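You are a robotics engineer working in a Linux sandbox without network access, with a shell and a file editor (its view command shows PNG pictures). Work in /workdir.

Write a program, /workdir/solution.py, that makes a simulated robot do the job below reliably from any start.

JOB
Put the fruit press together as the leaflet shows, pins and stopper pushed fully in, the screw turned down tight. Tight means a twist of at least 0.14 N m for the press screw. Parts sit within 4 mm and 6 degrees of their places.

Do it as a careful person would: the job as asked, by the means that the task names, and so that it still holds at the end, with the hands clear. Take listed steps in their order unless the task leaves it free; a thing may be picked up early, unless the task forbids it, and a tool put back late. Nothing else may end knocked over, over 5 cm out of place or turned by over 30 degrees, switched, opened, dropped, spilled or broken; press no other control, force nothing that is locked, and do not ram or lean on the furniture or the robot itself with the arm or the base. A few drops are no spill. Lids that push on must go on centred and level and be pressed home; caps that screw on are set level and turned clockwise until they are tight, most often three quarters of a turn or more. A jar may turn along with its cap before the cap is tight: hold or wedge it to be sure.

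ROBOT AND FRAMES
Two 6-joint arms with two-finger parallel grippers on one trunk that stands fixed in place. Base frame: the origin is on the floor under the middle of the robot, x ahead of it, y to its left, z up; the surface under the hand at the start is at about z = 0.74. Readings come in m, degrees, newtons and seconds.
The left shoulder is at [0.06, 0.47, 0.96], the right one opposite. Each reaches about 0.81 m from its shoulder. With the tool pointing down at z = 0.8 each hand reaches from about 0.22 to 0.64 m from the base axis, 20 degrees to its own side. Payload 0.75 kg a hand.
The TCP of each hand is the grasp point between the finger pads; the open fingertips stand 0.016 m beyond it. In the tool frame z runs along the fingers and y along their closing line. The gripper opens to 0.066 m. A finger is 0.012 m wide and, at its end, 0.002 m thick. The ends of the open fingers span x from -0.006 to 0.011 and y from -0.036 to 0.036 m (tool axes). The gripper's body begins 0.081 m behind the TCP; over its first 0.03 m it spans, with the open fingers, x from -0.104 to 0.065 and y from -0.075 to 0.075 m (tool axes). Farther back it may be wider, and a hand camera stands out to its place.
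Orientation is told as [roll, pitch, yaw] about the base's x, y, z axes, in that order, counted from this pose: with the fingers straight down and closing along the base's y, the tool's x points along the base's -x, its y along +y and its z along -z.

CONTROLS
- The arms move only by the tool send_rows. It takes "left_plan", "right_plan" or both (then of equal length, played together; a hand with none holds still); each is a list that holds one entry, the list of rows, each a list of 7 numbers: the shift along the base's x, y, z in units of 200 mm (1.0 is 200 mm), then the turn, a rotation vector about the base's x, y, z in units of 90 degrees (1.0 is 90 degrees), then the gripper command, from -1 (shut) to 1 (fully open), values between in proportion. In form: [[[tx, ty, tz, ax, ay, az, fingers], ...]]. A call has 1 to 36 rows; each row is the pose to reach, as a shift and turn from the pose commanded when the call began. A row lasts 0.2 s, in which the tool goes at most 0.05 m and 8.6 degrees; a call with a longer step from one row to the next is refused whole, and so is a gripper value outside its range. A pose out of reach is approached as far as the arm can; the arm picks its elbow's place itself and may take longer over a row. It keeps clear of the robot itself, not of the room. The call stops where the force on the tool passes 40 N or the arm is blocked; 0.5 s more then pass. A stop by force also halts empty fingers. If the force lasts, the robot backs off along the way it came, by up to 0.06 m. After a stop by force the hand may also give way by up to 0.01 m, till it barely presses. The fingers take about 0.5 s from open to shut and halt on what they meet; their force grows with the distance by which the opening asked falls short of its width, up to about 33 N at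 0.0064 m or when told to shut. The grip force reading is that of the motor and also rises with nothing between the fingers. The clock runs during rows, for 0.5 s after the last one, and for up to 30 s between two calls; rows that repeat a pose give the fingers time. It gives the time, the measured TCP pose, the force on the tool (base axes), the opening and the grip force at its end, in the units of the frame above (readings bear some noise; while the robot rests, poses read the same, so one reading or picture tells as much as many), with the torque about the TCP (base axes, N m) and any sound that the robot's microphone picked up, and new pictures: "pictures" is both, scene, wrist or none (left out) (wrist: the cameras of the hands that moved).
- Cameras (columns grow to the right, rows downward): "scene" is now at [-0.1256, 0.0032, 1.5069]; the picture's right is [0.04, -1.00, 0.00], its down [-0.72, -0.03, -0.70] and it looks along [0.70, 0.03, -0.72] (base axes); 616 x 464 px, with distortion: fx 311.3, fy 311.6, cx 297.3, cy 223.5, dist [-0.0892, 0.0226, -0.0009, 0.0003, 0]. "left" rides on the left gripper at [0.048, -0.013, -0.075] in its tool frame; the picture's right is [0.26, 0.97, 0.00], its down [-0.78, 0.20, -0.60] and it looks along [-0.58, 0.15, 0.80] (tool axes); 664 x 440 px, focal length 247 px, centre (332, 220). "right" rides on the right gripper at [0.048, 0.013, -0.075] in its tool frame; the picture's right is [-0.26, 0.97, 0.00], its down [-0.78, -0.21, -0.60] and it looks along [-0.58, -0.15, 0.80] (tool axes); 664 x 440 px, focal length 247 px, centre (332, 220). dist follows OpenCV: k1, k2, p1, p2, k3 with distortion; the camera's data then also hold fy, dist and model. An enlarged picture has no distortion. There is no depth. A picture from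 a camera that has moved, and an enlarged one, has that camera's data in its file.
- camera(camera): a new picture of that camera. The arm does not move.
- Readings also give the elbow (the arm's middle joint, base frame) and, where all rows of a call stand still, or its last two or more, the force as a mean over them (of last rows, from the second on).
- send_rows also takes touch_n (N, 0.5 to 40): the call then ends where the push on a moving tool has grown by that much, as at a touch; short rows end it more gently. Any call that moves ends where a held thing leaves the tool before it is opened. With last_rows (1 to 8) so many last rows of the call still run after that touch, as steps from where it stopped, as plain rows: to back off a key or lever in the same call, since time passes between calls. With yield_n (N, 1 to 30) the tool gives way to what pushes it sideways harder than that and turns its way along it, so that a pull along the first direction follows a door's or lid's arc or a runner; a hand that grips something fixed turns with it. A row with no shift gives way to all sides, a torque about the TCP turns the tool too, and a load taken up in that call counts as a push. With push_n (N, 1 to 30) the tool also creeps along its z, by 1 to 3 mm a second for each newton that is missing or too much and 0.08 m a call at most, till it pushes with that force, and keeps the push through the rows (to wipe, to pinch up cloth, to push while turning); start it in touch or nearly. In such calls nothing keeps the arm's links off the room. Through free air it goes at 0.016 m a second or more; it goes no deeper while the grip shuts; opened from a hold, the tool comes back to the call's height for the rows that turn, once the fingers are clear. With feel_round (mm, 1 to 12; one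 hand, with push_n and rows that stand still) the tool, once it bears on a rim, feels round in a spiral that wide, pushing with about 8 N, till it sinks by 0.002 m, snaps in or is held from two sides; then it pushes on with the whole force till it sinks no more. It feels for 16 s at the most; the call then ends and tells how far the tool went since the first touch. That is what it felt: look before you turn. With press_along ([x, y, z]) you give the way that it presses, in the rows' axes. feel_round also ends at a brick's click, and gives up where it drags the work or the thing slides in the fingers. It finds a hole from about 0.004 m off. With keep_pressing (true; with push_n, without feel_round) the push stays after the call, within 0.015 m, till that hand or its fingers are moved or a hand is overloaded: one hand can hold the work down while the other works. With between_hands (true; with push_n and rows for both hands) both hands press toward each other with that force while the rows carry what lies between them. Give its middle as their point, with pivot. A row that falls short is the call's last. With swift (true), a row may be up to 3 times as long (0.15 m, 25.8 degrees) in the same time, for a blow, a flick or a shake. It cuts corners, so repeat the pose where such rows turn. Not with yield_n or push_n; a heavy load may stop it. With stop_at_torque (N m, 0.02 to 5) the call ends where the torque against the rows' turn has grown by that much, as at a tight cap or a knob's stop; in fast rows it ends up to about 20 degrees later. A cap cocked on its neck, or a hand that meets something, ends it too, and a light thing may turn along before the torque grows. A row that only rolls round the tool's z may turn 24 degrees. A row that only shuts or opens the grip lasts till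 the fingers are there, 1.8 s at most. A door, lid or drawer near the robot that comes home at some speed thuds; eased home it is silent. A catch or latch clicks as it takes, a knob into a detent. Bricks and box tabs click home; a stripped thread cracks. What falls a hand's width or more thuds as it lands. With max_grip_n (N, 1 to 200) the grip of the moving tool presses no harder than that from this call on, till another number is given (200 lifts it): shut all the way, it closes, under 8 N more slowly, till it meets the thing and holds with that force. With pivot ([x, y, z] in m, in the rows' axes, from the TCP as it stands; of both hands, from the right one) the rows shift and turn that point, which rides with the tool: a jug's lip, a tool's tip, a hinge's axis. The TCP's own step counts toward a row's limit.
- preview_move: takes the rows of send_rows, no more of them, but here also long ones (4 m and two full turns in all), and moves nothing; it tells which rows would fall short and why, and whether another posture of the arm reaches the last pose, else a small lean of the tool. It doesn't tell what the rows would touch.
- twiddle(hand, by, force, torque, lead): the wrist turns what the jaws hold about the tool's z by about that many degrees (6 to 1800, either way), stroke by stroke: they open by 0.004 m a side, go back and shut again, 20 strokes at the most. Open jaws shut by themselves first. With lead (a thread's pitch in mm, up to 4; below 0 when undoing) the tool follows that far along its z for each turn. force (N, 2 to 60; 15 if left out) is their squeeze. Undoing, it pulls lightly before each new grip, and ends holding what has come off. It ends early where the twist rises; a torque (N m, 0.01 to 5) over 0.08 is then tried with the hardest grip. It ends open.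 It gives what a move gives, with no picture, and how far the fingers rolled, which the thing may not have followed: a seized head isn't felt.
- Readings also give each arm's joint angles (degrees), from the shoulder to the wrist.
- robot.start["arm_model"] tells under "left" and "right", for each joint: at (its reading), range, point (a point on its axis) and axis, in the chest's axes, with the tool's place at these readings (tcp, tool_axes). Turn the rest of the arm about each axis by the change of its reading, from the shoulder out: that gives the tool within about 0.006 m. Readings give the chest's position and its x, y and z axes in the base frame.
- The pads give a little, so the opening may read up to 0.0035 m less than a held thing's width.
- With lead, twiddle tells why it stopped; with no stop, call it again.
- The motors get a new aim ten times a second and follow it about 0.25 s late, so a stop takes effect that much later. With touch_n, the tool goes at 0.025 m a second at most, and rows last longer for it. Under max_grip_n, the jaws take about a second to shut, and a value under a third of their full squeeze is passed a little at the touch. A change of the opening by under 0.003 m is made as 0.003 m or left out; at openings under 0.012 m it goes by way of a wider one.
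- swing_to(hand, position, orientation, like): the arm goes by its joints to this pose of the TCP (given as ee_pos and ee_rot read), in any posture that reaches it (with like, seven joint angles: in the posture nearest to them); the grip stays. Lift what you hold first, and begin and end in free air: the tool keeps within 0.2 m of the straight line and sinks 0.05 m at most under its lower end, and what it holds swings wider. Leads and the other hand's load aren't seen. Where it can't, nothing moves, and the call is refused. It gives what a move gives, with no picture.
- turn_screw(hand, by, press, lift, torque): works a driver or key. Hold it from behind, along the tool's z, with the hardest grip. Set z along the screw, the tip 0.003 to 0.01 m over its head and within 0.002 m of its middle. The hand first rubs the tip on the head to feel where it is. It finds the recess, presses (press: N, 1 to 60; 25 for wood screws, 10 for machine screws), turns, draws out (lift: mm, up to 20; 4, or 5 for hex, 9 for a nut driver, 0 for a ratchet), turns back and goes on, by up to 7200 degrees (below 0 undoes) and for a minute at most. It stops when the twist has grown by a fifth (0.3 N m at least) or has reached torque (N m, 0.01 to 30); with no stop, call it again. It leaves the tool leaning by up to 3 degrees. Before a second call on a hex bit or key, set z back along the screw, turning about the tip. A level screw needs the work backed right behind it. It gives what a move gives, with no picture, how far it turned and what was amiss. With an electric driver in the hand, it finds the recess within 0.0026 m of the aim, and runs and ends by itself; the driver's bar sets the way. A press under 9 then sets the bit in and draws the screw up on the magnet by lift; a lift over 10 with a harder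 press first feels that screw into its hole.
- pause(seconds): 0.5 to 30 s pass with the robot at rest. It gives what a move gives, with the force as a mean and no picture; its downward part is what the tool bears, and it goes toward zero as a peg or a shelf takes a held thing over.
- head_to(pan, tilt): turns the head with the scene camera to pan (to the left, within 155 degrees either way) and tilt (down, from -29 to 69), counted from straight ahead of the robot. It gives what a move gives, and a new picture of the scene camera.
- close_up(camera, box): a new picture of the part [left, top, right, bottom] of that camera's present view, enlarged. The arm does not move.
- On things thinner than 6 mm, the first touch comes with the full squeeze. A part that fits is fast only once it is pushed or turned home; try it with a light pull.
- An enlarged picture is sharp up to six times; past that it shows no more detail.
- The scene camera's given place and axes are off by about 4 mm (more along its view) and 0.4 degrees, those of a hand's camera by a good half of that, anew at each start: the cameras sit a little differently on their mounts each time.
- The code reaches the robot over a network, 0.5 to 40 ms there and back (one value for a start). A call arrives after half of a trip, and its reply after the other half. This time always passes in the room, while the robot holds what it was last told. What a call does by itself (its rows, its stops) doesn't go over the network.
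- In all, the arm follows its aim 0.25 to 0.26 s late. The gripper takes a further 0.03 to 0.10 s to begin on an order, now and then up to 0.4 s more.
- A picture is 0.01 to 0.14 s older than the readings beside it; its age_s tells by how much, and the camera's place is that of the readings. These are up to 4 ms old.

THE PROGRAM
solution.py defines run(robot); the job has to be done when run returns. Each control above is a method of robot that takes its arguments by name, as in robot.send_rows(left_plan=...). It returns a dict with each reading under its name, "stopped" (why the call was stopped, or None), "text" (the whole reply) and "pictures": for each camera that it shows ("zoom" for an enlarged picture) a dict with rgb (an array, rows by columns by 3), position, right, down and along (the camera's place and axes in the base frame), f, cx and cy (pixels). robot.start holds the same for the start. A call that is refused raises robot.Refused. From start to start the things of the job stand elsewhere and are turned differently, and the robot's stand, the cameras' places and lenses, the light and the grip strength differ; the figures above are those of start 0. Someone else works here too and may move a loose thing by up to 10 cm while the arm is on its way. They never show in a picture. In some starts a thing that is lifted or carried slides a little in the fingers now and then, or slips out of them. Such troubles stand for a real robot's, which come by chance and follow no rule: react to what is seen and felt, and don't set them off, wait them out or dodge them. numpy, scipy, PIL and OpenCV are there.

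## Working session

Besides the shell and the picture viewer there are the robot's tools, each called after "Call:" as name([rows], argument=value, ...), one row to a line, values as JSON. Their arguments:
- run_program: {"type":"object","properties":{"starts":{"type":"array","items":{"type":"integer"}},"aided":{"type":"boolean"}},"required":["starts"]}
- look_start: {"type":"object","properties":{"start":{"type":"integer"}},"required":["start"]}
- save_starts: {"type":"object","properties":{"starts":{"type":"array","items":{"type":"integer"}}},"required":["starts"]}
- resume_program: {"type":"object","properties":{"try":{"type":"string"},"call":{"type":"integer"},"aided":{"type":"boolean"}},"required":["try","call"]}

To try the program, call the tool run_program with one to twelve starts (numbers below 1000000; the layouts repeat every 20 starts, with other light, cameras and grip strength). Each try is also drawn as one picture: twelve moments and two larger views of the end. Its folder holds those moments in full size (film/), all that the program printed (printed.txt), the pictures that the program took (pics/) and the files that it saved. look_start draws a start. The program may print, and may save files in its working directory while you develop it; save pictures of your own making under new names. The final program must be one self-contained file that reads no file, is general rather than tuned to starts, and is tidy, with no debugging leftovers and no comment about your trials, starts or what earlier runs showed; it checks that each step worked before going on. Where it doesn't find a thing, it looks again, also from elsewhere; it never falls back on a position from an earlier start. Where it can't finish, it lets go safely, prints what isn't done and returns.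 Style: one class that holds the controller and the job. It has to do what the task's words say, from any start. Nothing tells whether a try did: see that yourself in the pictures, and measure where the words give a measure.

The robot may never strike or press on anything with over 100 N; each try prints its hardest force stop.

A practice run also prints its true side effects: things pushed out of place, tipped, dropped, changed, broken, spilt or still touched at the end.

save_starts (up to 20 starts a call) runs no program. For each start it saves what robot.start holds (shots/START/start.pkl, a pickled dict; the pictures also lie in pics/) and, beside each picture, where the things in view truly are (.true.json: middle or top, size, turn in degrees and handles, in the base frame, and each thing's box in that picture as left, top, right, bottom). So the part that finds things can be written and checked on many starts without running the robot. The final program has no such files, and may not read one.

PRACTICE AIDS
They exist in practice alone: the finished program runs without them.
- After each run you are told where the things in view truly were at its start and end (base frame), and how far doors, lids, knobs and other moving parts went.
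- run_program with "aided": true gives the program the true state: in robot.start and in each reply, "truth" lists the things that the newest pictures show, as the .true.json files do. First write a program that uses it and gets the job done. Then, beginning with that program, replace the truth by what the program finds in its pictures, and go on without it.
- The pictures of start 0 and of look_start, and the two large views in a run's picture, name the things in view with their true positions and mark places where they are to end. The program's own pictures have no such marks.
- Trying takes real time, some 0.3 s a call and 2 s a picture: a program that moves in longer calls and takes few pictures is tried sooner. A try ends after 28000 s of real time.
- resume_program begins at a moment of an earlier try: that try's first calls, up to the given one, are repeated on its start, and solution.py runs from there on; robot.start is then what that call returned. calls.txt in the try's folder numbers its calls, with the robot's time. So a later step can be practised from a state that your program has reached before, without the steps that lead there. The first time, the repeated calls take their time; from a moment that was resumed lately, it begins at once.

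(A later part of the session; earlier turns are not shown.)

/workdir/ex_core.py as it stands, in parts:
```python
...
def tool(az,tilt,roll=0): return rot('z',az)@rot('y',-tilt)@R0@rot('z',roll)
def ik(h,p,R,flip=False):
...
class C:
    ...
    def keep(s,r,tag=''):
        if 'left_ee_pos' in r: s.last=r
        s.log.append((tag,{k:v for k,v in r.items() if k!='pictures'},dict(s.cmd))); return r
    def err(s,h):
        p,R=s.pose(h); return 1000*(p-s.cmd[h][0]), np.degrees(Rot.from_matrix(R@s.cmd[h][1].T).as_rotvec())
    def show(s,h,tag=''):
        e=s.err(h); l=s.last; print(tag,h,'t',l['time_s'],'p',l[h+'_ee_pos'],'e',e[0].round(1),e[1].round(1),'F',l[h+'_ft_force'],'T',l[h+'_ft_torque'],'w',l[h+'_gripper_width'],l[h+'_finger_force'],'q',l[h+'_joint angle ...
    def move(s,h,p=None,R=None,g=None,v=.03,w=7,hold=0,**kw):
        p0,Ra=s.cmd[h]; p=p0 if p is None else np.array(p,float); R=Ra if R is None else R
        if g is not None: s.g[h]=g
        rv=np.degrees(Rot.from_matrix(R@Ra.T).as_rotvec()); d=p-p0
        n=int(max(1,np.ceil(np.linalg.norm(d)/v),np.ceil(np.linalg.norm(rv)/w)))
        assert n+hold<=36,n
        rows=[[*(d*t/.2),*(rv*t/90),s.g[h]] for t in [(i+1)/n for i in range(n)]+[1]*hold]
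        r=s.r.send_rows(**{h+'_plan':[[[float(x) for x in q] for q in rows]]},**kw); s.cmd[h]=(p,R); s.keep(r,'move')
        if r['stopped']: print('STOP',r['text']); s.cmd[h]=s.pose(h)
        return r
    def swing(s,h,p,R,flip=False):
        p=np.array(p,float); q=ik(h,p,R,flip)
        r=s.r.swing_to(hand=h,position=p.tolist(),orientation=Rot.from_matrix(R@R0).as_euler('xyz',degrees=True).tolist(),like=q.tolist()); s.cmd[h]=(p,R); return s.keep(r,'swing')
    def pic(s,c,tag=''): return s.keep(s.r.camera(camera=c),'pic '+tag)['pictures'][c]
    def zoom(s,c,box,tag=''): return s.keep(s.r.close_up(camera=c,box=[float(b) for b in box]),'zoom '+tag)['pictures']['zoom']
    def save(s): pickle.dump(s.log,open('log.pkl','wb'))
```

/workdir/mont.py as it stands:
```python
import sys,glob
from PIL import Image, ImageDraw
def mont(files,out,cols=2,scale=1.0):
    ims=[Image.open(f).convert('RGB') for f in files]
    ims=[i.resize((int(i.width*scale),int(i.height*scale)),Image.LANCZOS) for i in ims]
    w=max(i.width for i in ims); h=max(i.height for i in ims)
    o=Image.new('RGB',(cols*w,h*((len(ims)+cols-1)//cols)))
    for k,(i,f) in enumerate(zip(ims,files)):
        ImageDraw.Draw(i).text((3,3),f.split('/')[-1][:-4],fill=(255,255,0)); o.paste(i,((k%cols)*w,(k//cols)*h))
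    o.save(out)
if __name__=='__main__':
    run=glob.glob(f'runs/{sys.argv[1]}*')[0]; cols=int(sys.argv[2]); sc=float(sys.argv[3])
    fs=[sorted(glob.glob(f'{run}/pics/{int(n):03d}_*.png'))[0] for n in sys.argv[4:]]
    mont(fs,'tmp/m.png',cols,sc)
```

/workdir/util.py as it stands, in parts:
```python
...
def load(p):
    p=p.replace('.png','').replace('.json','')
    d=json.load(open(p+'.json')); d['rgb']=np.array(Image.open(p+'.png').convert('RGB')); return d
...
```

View /workdir/tmp/m.png

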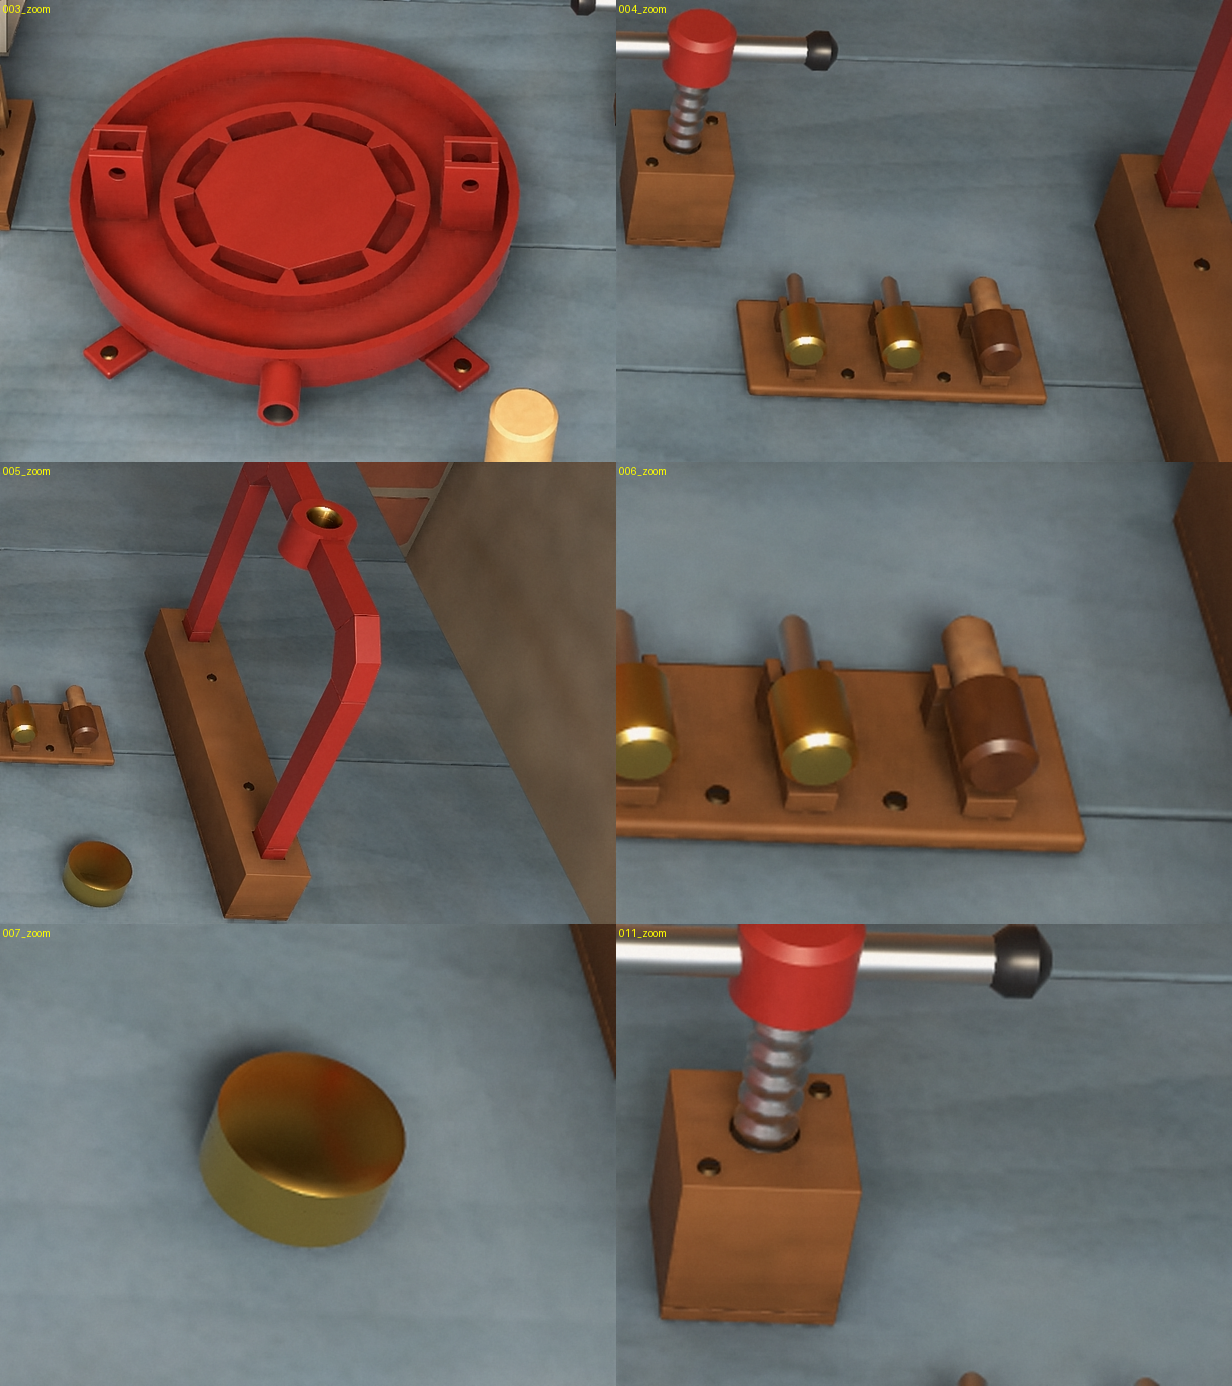

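```bash
cd /workdir; python3 mont.py 003 2 1 13 16 18 21 23 26; cp tmp/m.png tmp/m1.png; python3 mont.py 003 2 1 29 32 34 37 39 8
```

```text
(no output)
```

View /workdir/tmp/m1.png

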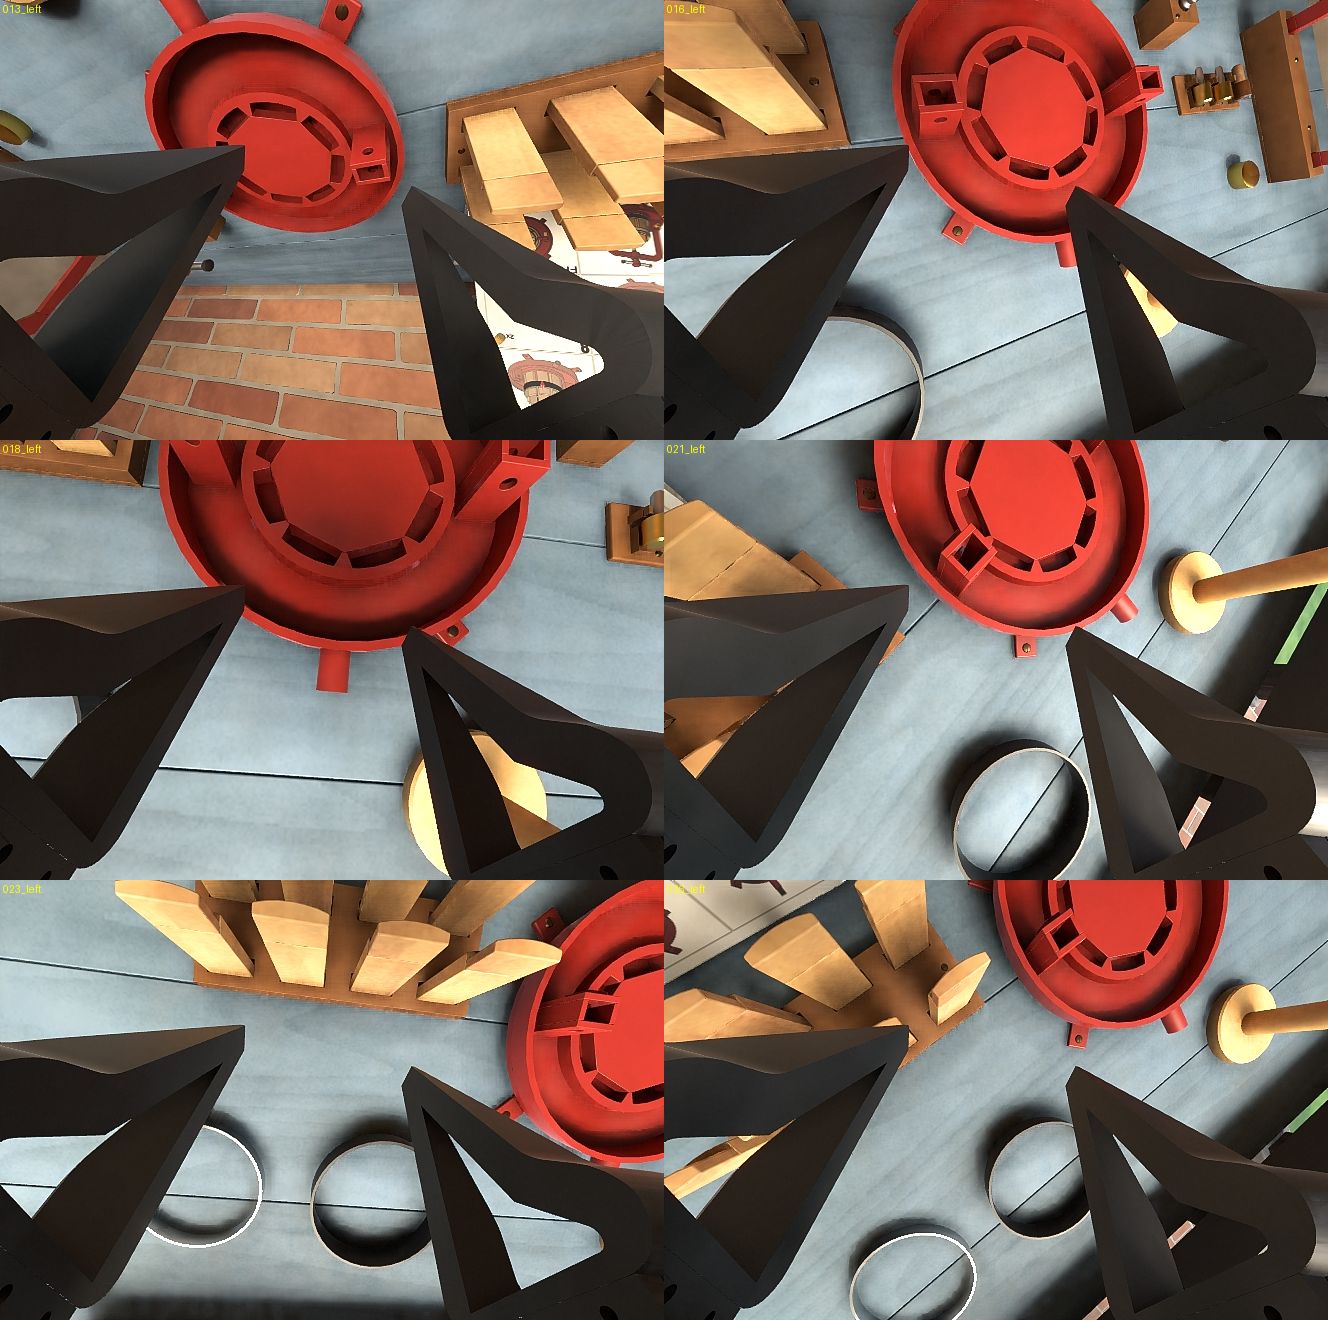

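View /workdir/tmp/m.png

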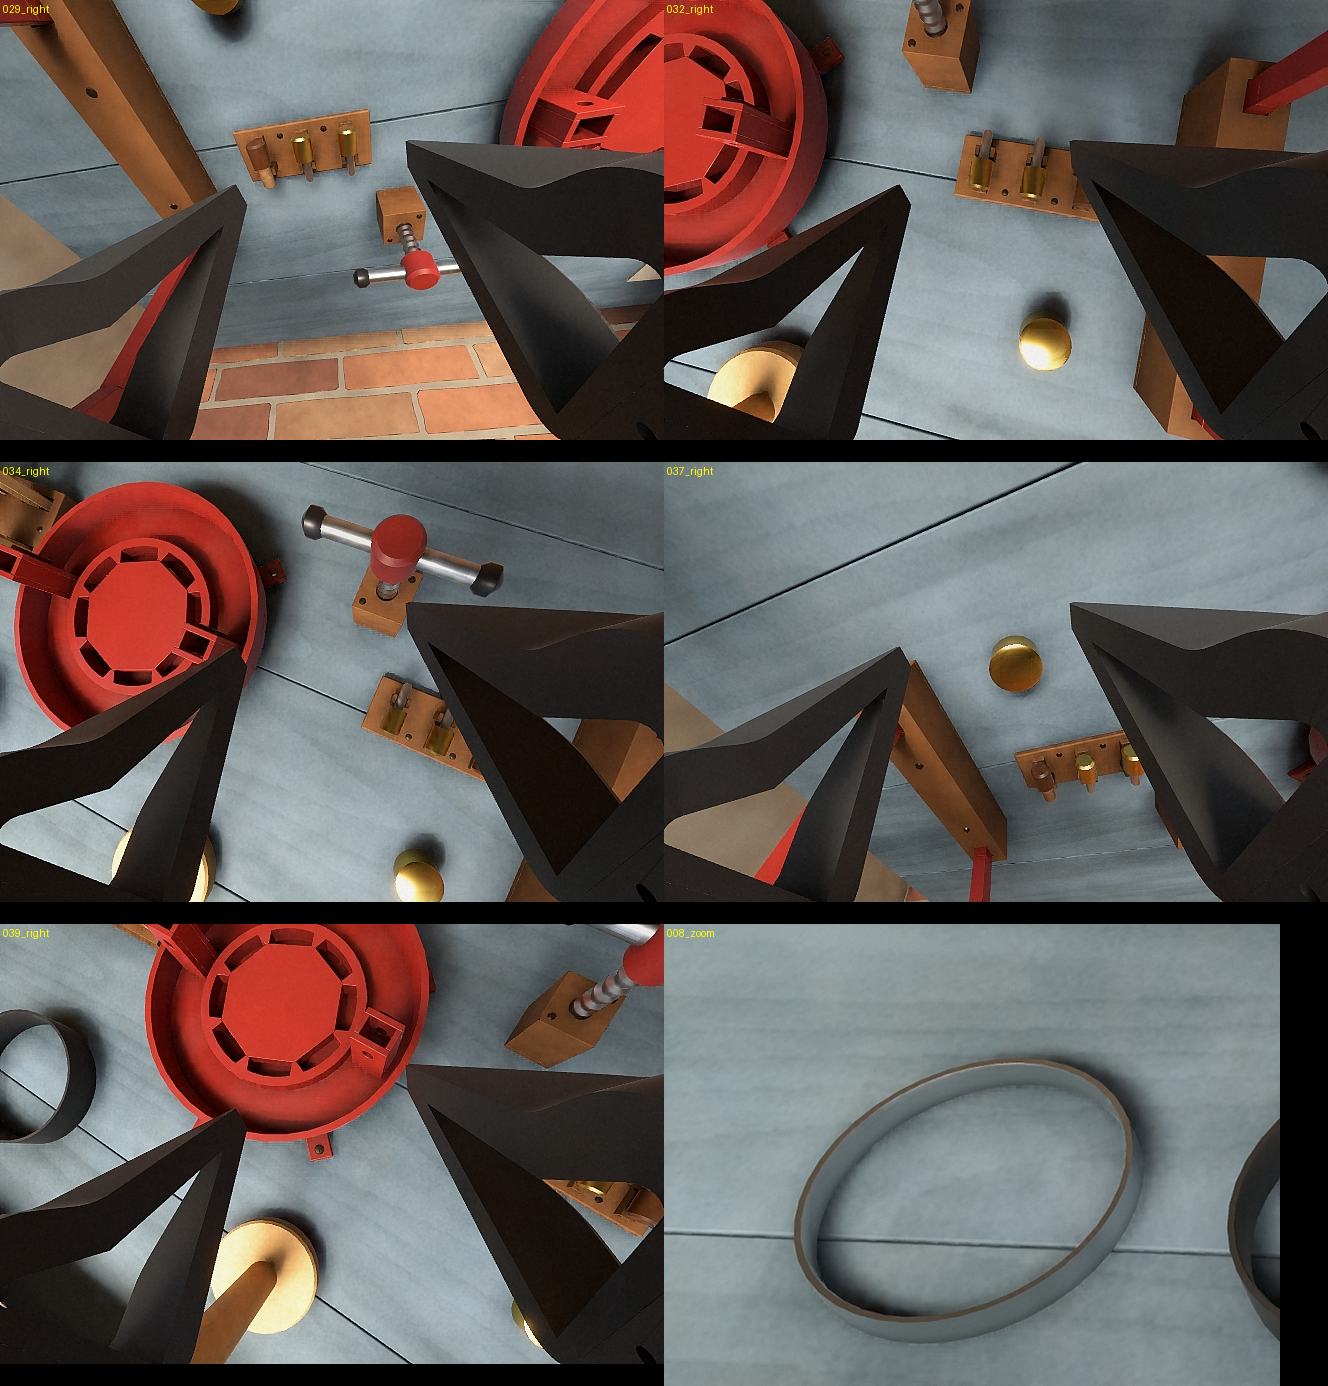

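```bash
cd /workdir; python3 -c "
import pickle
L=pickle.load(open('runs/003_start0/log.pkl','rb'))
seen={}
for tag,r,c in L:
    for t in r.get('truth',[]): seen[t['name']]=t
for t in seen.values(): print(t)
print(L[1][1].keys()); print(L[2][1].keys(), L[2][1]['text'])
"
cat > ex2.py <<'EOF'
def run(robot):
    c=C(robot)
    def go(h,p,R,flip=False):
        q=ik(h,np.array(p),R,flip)
        c.swing(h,p,R,flip)
        e=c.err(h)[0]/1000
        c.move(h,np.array(p)-e*.8,hold=2)
    def zc(h,P,half):
        im=c.pic(h); R=np.array([im['right'],im['down'],im['along']]); q=R@(np.array(P)-im['position'])
        u,v=im['cx']+im['f']*q[0]/q[2],im['cy']+im['f']*q[1]/q[2]
        u=np.clip(u,half*1.5,664-half*1.5); v=np.clip(v,half,440-half)
        c.zoom(h,[u-half*1.5,v-half,u+half*1.5,v+half])
    c.move('right',[.3,-.5,1.15],tool(0,0))
    # gripper in profile
    for g in (1,-1):
        go('left',[.35,.05,1.05],tool(-90,45,0)); c.move('left',g=g,hold=4); c.pic('scene'); c.zoom('scene',[150,70,350,270]); c.pic('left')
    go('left',[.35,.05,1.05],tool(-90,45,90)); c.zoom('scene',[150,70,350,270])
    for g in (-.6,-.2,.2,.6,1):
        c.move('left',g=g,hold=4); c.pic('left'); c.show('left')
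    c.zoom('scene',[150,70,350,270])
    go('left',[.45,.3,1.0],tool(-30,20,0))
    for p,az,tilt,roll,P in [([.58,.40,.90],-20,35,150,[.6,.38,.8]),([.6,.30,.91],-90,35,150,[.6,.25,.8]),([.53,.38,.88],0,20,0,[.6,.38,.8]),([.6,.50,.89],-90,10,0,[.6,.44,.8]),([.62,.38,.92],0,35,160,[.66,.38,.8])]:
        go('left',p,tool(az,tilt,roll)); zc('left',P,110)
    go('left',[.5,.15,.98],tool(-35,35,160))
    for p,az,tilt,roll,P in [([.56,.07,.87],-40,45,160,[.595,.05,.77]),([.5,.12,.84],-20,25,0,[.595,.15,.79]),([.42,.06,.84],-20,15,0,[.46,.05,.76])]:
        go('left',p,tool(az,tilt,roll)); zc('left',P,90)
    go('left',[.3,.5,1.1],tool(0,0))
    for p,az,tilt,roll,P in [([.57,-.235,.82],10,15,0,[.6,-.255,.76]),([.57,-.235,.84],30,35,160,[.6,-.255,.76]),([.57,-.2,.84],70,20,0,[.6,-.215,.76]),([.61,-.19,.88],25,35,0,[.69,-.165,.83]),([.64,-.17,.93],25,55,170,[.69,-.165,.83])]:
        go('right',p,tool(az,tilt,roll)); zc('right',P,90)
    go('right',[.45,-.2,1.08],tool(0,20))
    for p,az,tilt,roll,P in [([.5,-.25,.95],-60,30,0,[.565,-.385,.9]),([.52,-.385,1.03],0,40,160,[.565,-.385,.96])]:
        go('right',p,tool(az,tilt,roll)); zc('right',P,130)
    go('right',[.3,-.5,1.15],tool(0,0))
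    c.pic('scene')
    for b in ([400,140,500,215],[400,195,500,270],[335,165,415,225],[295,250,375,310],[175,245,255,305],[155,175,255,250]): c.zoom('scene',b)
    # small steps
    go('left',[.55,.1,.95],tool(-40,40,160))
    c.log.append(('steps',None,None))
    for ax in range(3):
        for d in [.004]*8+[-.004]*14+[.004]*6:
            p=c.cmd['left'][0].copy(); p[ax]+=d; c.move('left',p)
    for k in range(4): c.keep(robot.pause(seconds=2),'pause')
    c.save()
EOF
cat ex_core.py ex2.py > solution.py
```

```text
{'name': 'basket stave', 'centre': [0.66, 0.249, 0.801], 'size': [0.039, 0.014, 0.115], 'yaw': -90.0, 'tilt': 0, 'foot_top_z': [0.744, 0.859]}
{'name': 'wide black hoop', 'centre': [0.382, 0.277, 0.753], 'size': [0.145, 0.145, 0.026], 'yaw': -82.0, 'tilt': 0, 'foot_top_z': [0.74, 0.766]}
{'name': 'narrow bright hoop', 'centre': [0.384, 0.468, 0.748], 'size': [0.136, 0.136, 0.016], 'yaw': -107.0, 'tilt': 0, 'foot_top_z': [0.74, 0.756]}
{'name': 'press plunger', 'centre': [0.36, -0.065, 0.807], 'size': [0.104, 0.104, 0.135], 'yaw': -67.0, 'tilt': 0, 'foot_top_z': [0.74, 0.875]}
{'name': 'thrust cap', 'centre': [0.468, -0.287, 0.75], 'size': [0.04, 0.04, 0.02], 'yaw': -117.0, 'tilt': 0, 'foot_top_z': [0.74, 0.76]}
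{'name': 'press yoke', 'centre': [0.565, -0.385, 0.856], 'size': [0.216, 0.036, 0.224], 'yaw': 0.0, 'tilt': 0, 'foot_top_z': [0.744, 0.968]}
{'name': 'yoke pin', 'centre': [0.601, -0.255, 0.761], 'size': [0.018, 0.048, 0.018], 'yaw': -90.0, 'tilt': 0, 'foot_top_z': [0.752, 0.77]}
{'name': 'spout stopper', 'centre': [0.601, -0.297, 0.761], 'size': [0.018, 0.048, 0.018], 'yaw': -90.0, 'tilt': 0, 'foot_top_z': [0.752, 0.77]}
dict_keys(['stopped', 'text', 'taken', 'truth'])
dict_keys(['stopped', 'text', '5.75 times; it has an f, cx and cy of its own', 'truth']) 5.75 times; it has an f, cx and cy of its own
```

Call:
run_program(starts=[0], aided=true)

```text
start 0: the program ran to its end; ended at 159 s after 194 calls; force stops 14, the hardest at 50 N; side effects: none; picture: runs/004_start0/film.png
truly, at the start (base frame, m): basket stave middle [0.6, 0.441, 0.801], turned -90.0 degrees; basket stave middle [0.6, 0.377, 0.801], turned -90.0 degrees; basket stave middle [0.6, 0.313, 0.801], turned -90.0 degrees; basket stave middle [0.6, 0.249, 0.801], turned -90.0 degrees; basket stave middle [0.66, 0.441, 0.801], turned -90.0 degrees; basket stave middle [0.66, 0.377, 0.801], turned -90.0 degrees; basket stave middle [0.66, 0.313, 0.801], turned -90.0 degrees; basket stave middle [0.66, 0.249, 0.801], turned -90.0 degrees; wide black hoop middle [0.382, 0.277, 0.753], turned -82.0 degrees; narrow bright hoop middle [0.384, 0.468, 0.748], turned -107.0 degrees; press plunger middle [0.36, -0.065, 0.807], turned -67.0 degrees; thrust cap middle [0.468, -0.287, 0.75], turned -117.0 degrees; press yoke middle [0.565, -0.385, 0.856], turned 0.0 degrees; yoke pin middle [0.601, -0.213, 0.761], turned -90.0 degrees; yoke pin middle [0.601, -0.255, 0.761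], turned -90.0 degrees; spout stopper middle [0.601, -0.297, 0.761], turned -90.0 degrees
truly, at the end (base frame, m): basket stave middle [0.621, 0.426, 0.801], turned -90.0 degrees; basket stave middle [0.6, 0.377, 0.801], turned -90.0 degrees; basket stave middle [0.6, 0.313, 0.801], turned -90.0 degrees; basket stave middle [0.6, 0.249, 0.801], turned -90.0 degrees; basket stave middle [0.66, 0.441, 0.801], turned -90.0 degrees; basket stave middle [0.66, 0.377, 0.801], turned -90.0 degrees; basket stave middle [0.66, 0.313, 0.801], turned -90.0 degrees; basket stave middle [0.66, 0.249, 0.801], turned -90.0 degrees; wide black hoop middle [0.382, 0.277, 0.753], turned -82.0 degrees; narrow bright hoop middle [0.384, 0.468, 0.748], turned -107.0 degrees; press plunger middle [0.36, -0.065, 0.807], turned -67.0 degrees; thrust cap middle [0.468, -0.287, 0.75], turned -117.0 degrees; press yoke middle [0.566, -0.385, 0.856], turned 0.0 degrees; yoke pin middle [0.601, -0.213, 0.761], turned -90.0 degrees; yoke pin middle [0.601, -0.255, 0.761], turned -90.0 degrees; spout stopper middle [0.601, -0.297, 0.761], turned -90.0 degrees
[14.6, 34.1, 0.0, 70.7, -11.8, 59.8, 26.2]
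right_elbow: [0.2709, -0.4149, 1.175]
right joints allow a turn about the tool's z of: [140.0, -200.0]
chest position: [0.0001, 0.0, 0.9602]
chest axes: [[1.0, 0.0002, 0.0], [-0.0002, 1.0, 0.0001], [0.0, -0.0001, 1.0]]
head pan, tilt: [2.2, 45.9]
stops so far: 10, the hardest at 50 N
stopped in row 4 (right hand): the force on the tool passed its limit at 40 N (the readings are from after the stop); the commanded pose is now the measured one
STOP time_s: 74.8
left_ee_pos: [0.299, 0.5001, 1.0979]
left_ee_rot: [0.0, 1.4, 0.0]
left_ft_force: [-1.4, -0.5, -1.7]
left_ft_torque: [-0.02, -0.16, 0.03]
left_gripper_width: 0.0659
left_finger_force: 0.2
left_joint angles: [-7.0, -21.0, 0.0, 104.1, -0.2, 98.4, -7.0]
left_elbow: [0.008, 0.4641, 1.261]
right_ee_pos: [0.5667, -0.3602, 0.9272]
right_ee_rot: [-10.6, -13.3, -9.2]
right_ft_force: [-1.9, -1.1, 1.0]
right_ft_torque: [-0.04, 0.14, -0.11]
right_gripper_width: 0.0659
right_finger_force: 0.0
right_joint angles: [18.1, 30.0, 0.0, 73.8, -16.5, 70.1, 33.4]
right_elbow: [0.2509, -0.4072, 1.19]
right joints allow a turn about the tool's z of: [140.0, -200.0]
chest position: [0.0001, 0.0, 0.9602]
chest axes: [[1.0, 0.0001, 0.0], [-0.0001, 1.0, 0.0], [0.0, 0.0, 1.0]]
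head pan, tilt: [2.2, 45.9]
stops so far: 12, the hardest at 50 N
stopped in row 6 (right hand): the force on the tool passed its limit at 40 N (the readings are from after the stop); the commanded pose is now the measured one
STOP time_s: 77.8
left_ee_pos: [0.299, 0.5001, 1.0979]
left_ee_rot: [0.0, 1.5, 0.0]
left_ft_force: [0.1, -0.4, -0.9]
left_ft_torque: [-0.01, -0.15, 0.03]
left_gripper_width: 0.0659
left_finger_force: 0.1
left_joint angles: [-7.0, -21.0, 0.0, 104.1, -0.2, 98.4, -7.0]
left_elbow: [0.0089, 0.4639, 1.2609]
right_ee_pos: [0.5522, -0.3837, 0.9434]
right_ee_rot: [-15.1, -26.5, -44.3]
right_ft_force: [10.2, 2.7, 6.2]
right_ft_torque: [-0.03, 0.39, 0.08]
right_gripper_width: 0.0659
right_finger_force: 0.1
right_joint angles: [21.5, 31.9, 0.0, 71.0, -30.3, 82.2, 74.9]
right_elbow: [0.2551, -0.3929, 1.183]
right joints allow a turn about the tool's z of: [100.0, -250.0]
chest position: [-0.0001, 0.0001, 0.9602]
chest axes: [[1.0, 0.0, 0.0002], [0.0, 1.0, 0.0], [-0.0002, 0.0, 1.0]]
head pan, tilt: [2.2, 45.9]
stops so far: 14, the hardest at 50 N
stopped in row 5 (right hand): the force on the tool passed its limit at 40 N (the readings are from after the stop); the commanded pose is now the measured one
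```

```bash
cd /workdir; sed -i "s/print('STOP',r\['text'\])/print('STOP',r['stopped'])/" ex_core.py; python3 -c "
import pickle,numpy as np
L=pickle.load(open('runs/004_start0/log.pkl','rb'))
prev=None
for i,(tag,r,c) in enumerate(L):
    if r is None: continue
    st=[(t['centre'],t['tilt']) for t in r.get('truth',[]) if 'stave' in t['name'] and t['centre'][1]>.4 and t['centre'][0]<.64]
    if st and st!=prev: print(i,tag,r.get('time_s'),st,r.get('left_ee_pos')); prev=st
    if r['stopped']: print(i,tag,r.get('time_s'),r['stopped'][:70],r['left_ee_pos'],r['right_ee_pos'])
"; ls runs/004_start0/pics | grep -v json | tr '\n' ' '
```

```text
0 move 3.8 [([0.6, 0.441, 0.801], 0)] [0.2699, 0.7667, 1.0932]
45 swing 43.4 [([0.618, 0.426, 0.802], 27)] [0.6176, 0.3824, 0.8938]
46 move 44.6 [([0.621, 0.426, 0.801], 30)] [0.6167, 0.3803, 0.9101]
65 swing 60.5 stopped (right hand): the force on the tool passed its limit at 44 N ( [0.2992, 0.5, 1.0976] [0.547, -0.3537, 0.929]
66 move 61.8 stopped in row 4 (right hand): the force on the tool passed its limit  [0.2991, 0.5002, 1.0976] [0.5537, -0.3556, 0.9133]
69 swing 63.4 stopped (right hand): the force on the tool passed its limit at 45 N ( [0.2992, 0.5001, 1.0977] [0.58, -0.3752, 0.9058]
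70 move 64.5 stopped in row 4 (right hand): the force on the tool passed its limit  [0.299, 0.5003, 1.0977] [0.5863, -0.3766, 0.9073]
73 swing 66.0 stopped (right hand): the force on the tool passed its limit at 42 N ( [0.2992, 0.5001, 1.0978] [0.5852, -0.3527, 0.9046]
74 move 67.3 stopped in row 4 (right hand): the force on the tool passed its limit  [0.2991, 0.5002, 1.0978] [0.5906, -0.3567, 0.9058]
77 swing 68.4 stopped (right hand): the force on the tool passed its limit at 49 N ( [0.2991, 0.5001, 1.0978] [0.5915, -0.3567, 0.9062]
78 move 69.4 stopped in row 3 (right hand): the force on the tool passed its limit  [0.2991, 0.5001, 1.0978] [0.593, -0.3598, 0.9048]
81 swing 71.0 stopped (right hand): the force on the tool passed its limit at 42 N ( [0.2991, 0.5, 1.0978] [0.6002, -0.3566, 0.9115]
82 move 72.1 stopped in row 4 (right hand): the force on the tool passed its limit  [0.299, 0.5001, 1.0979] [0.6123, -0.3625, 0.909]
85 swing 73.2 stopped (right hand): the force on the tool passed its limit at 40 N ( [0.299, 0.5001, 1.0979] [0.5969, -0.3635, 0.9132]
86 move 74.8 stopped in row 6 (right hand): the force on the tool passed its limit  [0.299, 0.5001, 1.0979] [0.5667, -0.3602, 0.9272]
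87 swing 76.3 stopped (right hand): the force on the tool passed its limit at 40 N ( [0.2988, 0.5003, 1.0979] [0.555, -0.3843, 0.9407]
88 move 77.8 stopped in row 5 (right hand): the force on the tool passed its limit  [0.299, 0.5001, 1.0979] [0.5522, -0.3837, 0.9434]
91 swing 80.5 stopped (right hand): the arm was blocked (hand on something outside); [0.299, 0.5, 1.0979] [0.542, -0.3777, 0.9649]
000_left.png 000_right.png 000_scene.png 006_scene.png 007_zoom.png 008_left.png 012_scene.png 013_zoom.png 014_left.png 017_zoom.png 019_left.png 022_left.png 024_left.png 026_left.png 029_left.png 030_zoom.png 036_left.png 037_zoom.png 040_left.png 041_zoom.png 045_left.png 046_zoom.png 049_left.png 050_zoom.png 054_left.png 055_zoom.png 061_left.png 062_zoom.png 065_left.png 066_zoom.png 070_left.png 071_zoom.png 077_right.png 078_zoom.png 081_right.png 082_zoom.png 086_right.png 087_zoom.png 090_right.png 091_zoom.png 095_right.png 096_zoom.png 102_right.png 103_zoom.png 106_right.png 107_zoom.png 111_scene.png 112_zoom.png 113_zoom.png 114_zoom.png 115_zoom.png 116_zoom.png 117_zoom.png 
```

```bash
cd /workdir; python3 mont.py 004 3 0.8 7 13 17 30 14 22
```

```text
(no output)
```

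View /workdir/tmp/m.png

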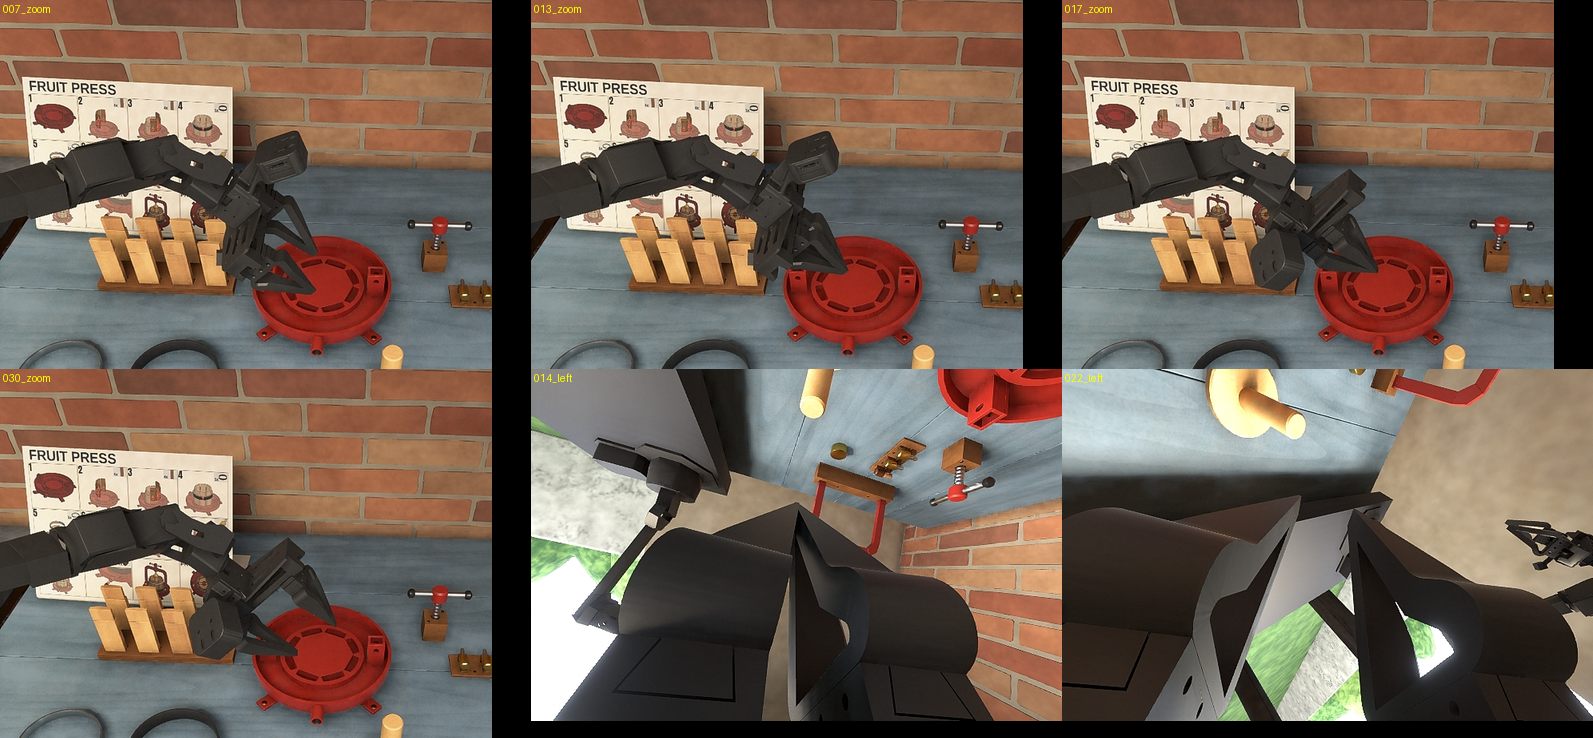

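```bash
cd /workdir; python3 mont.py 004 2 1 37 41 46 50 62 66; cp tmp/m.png tmp/m1.png
```

```text
(no output)
```

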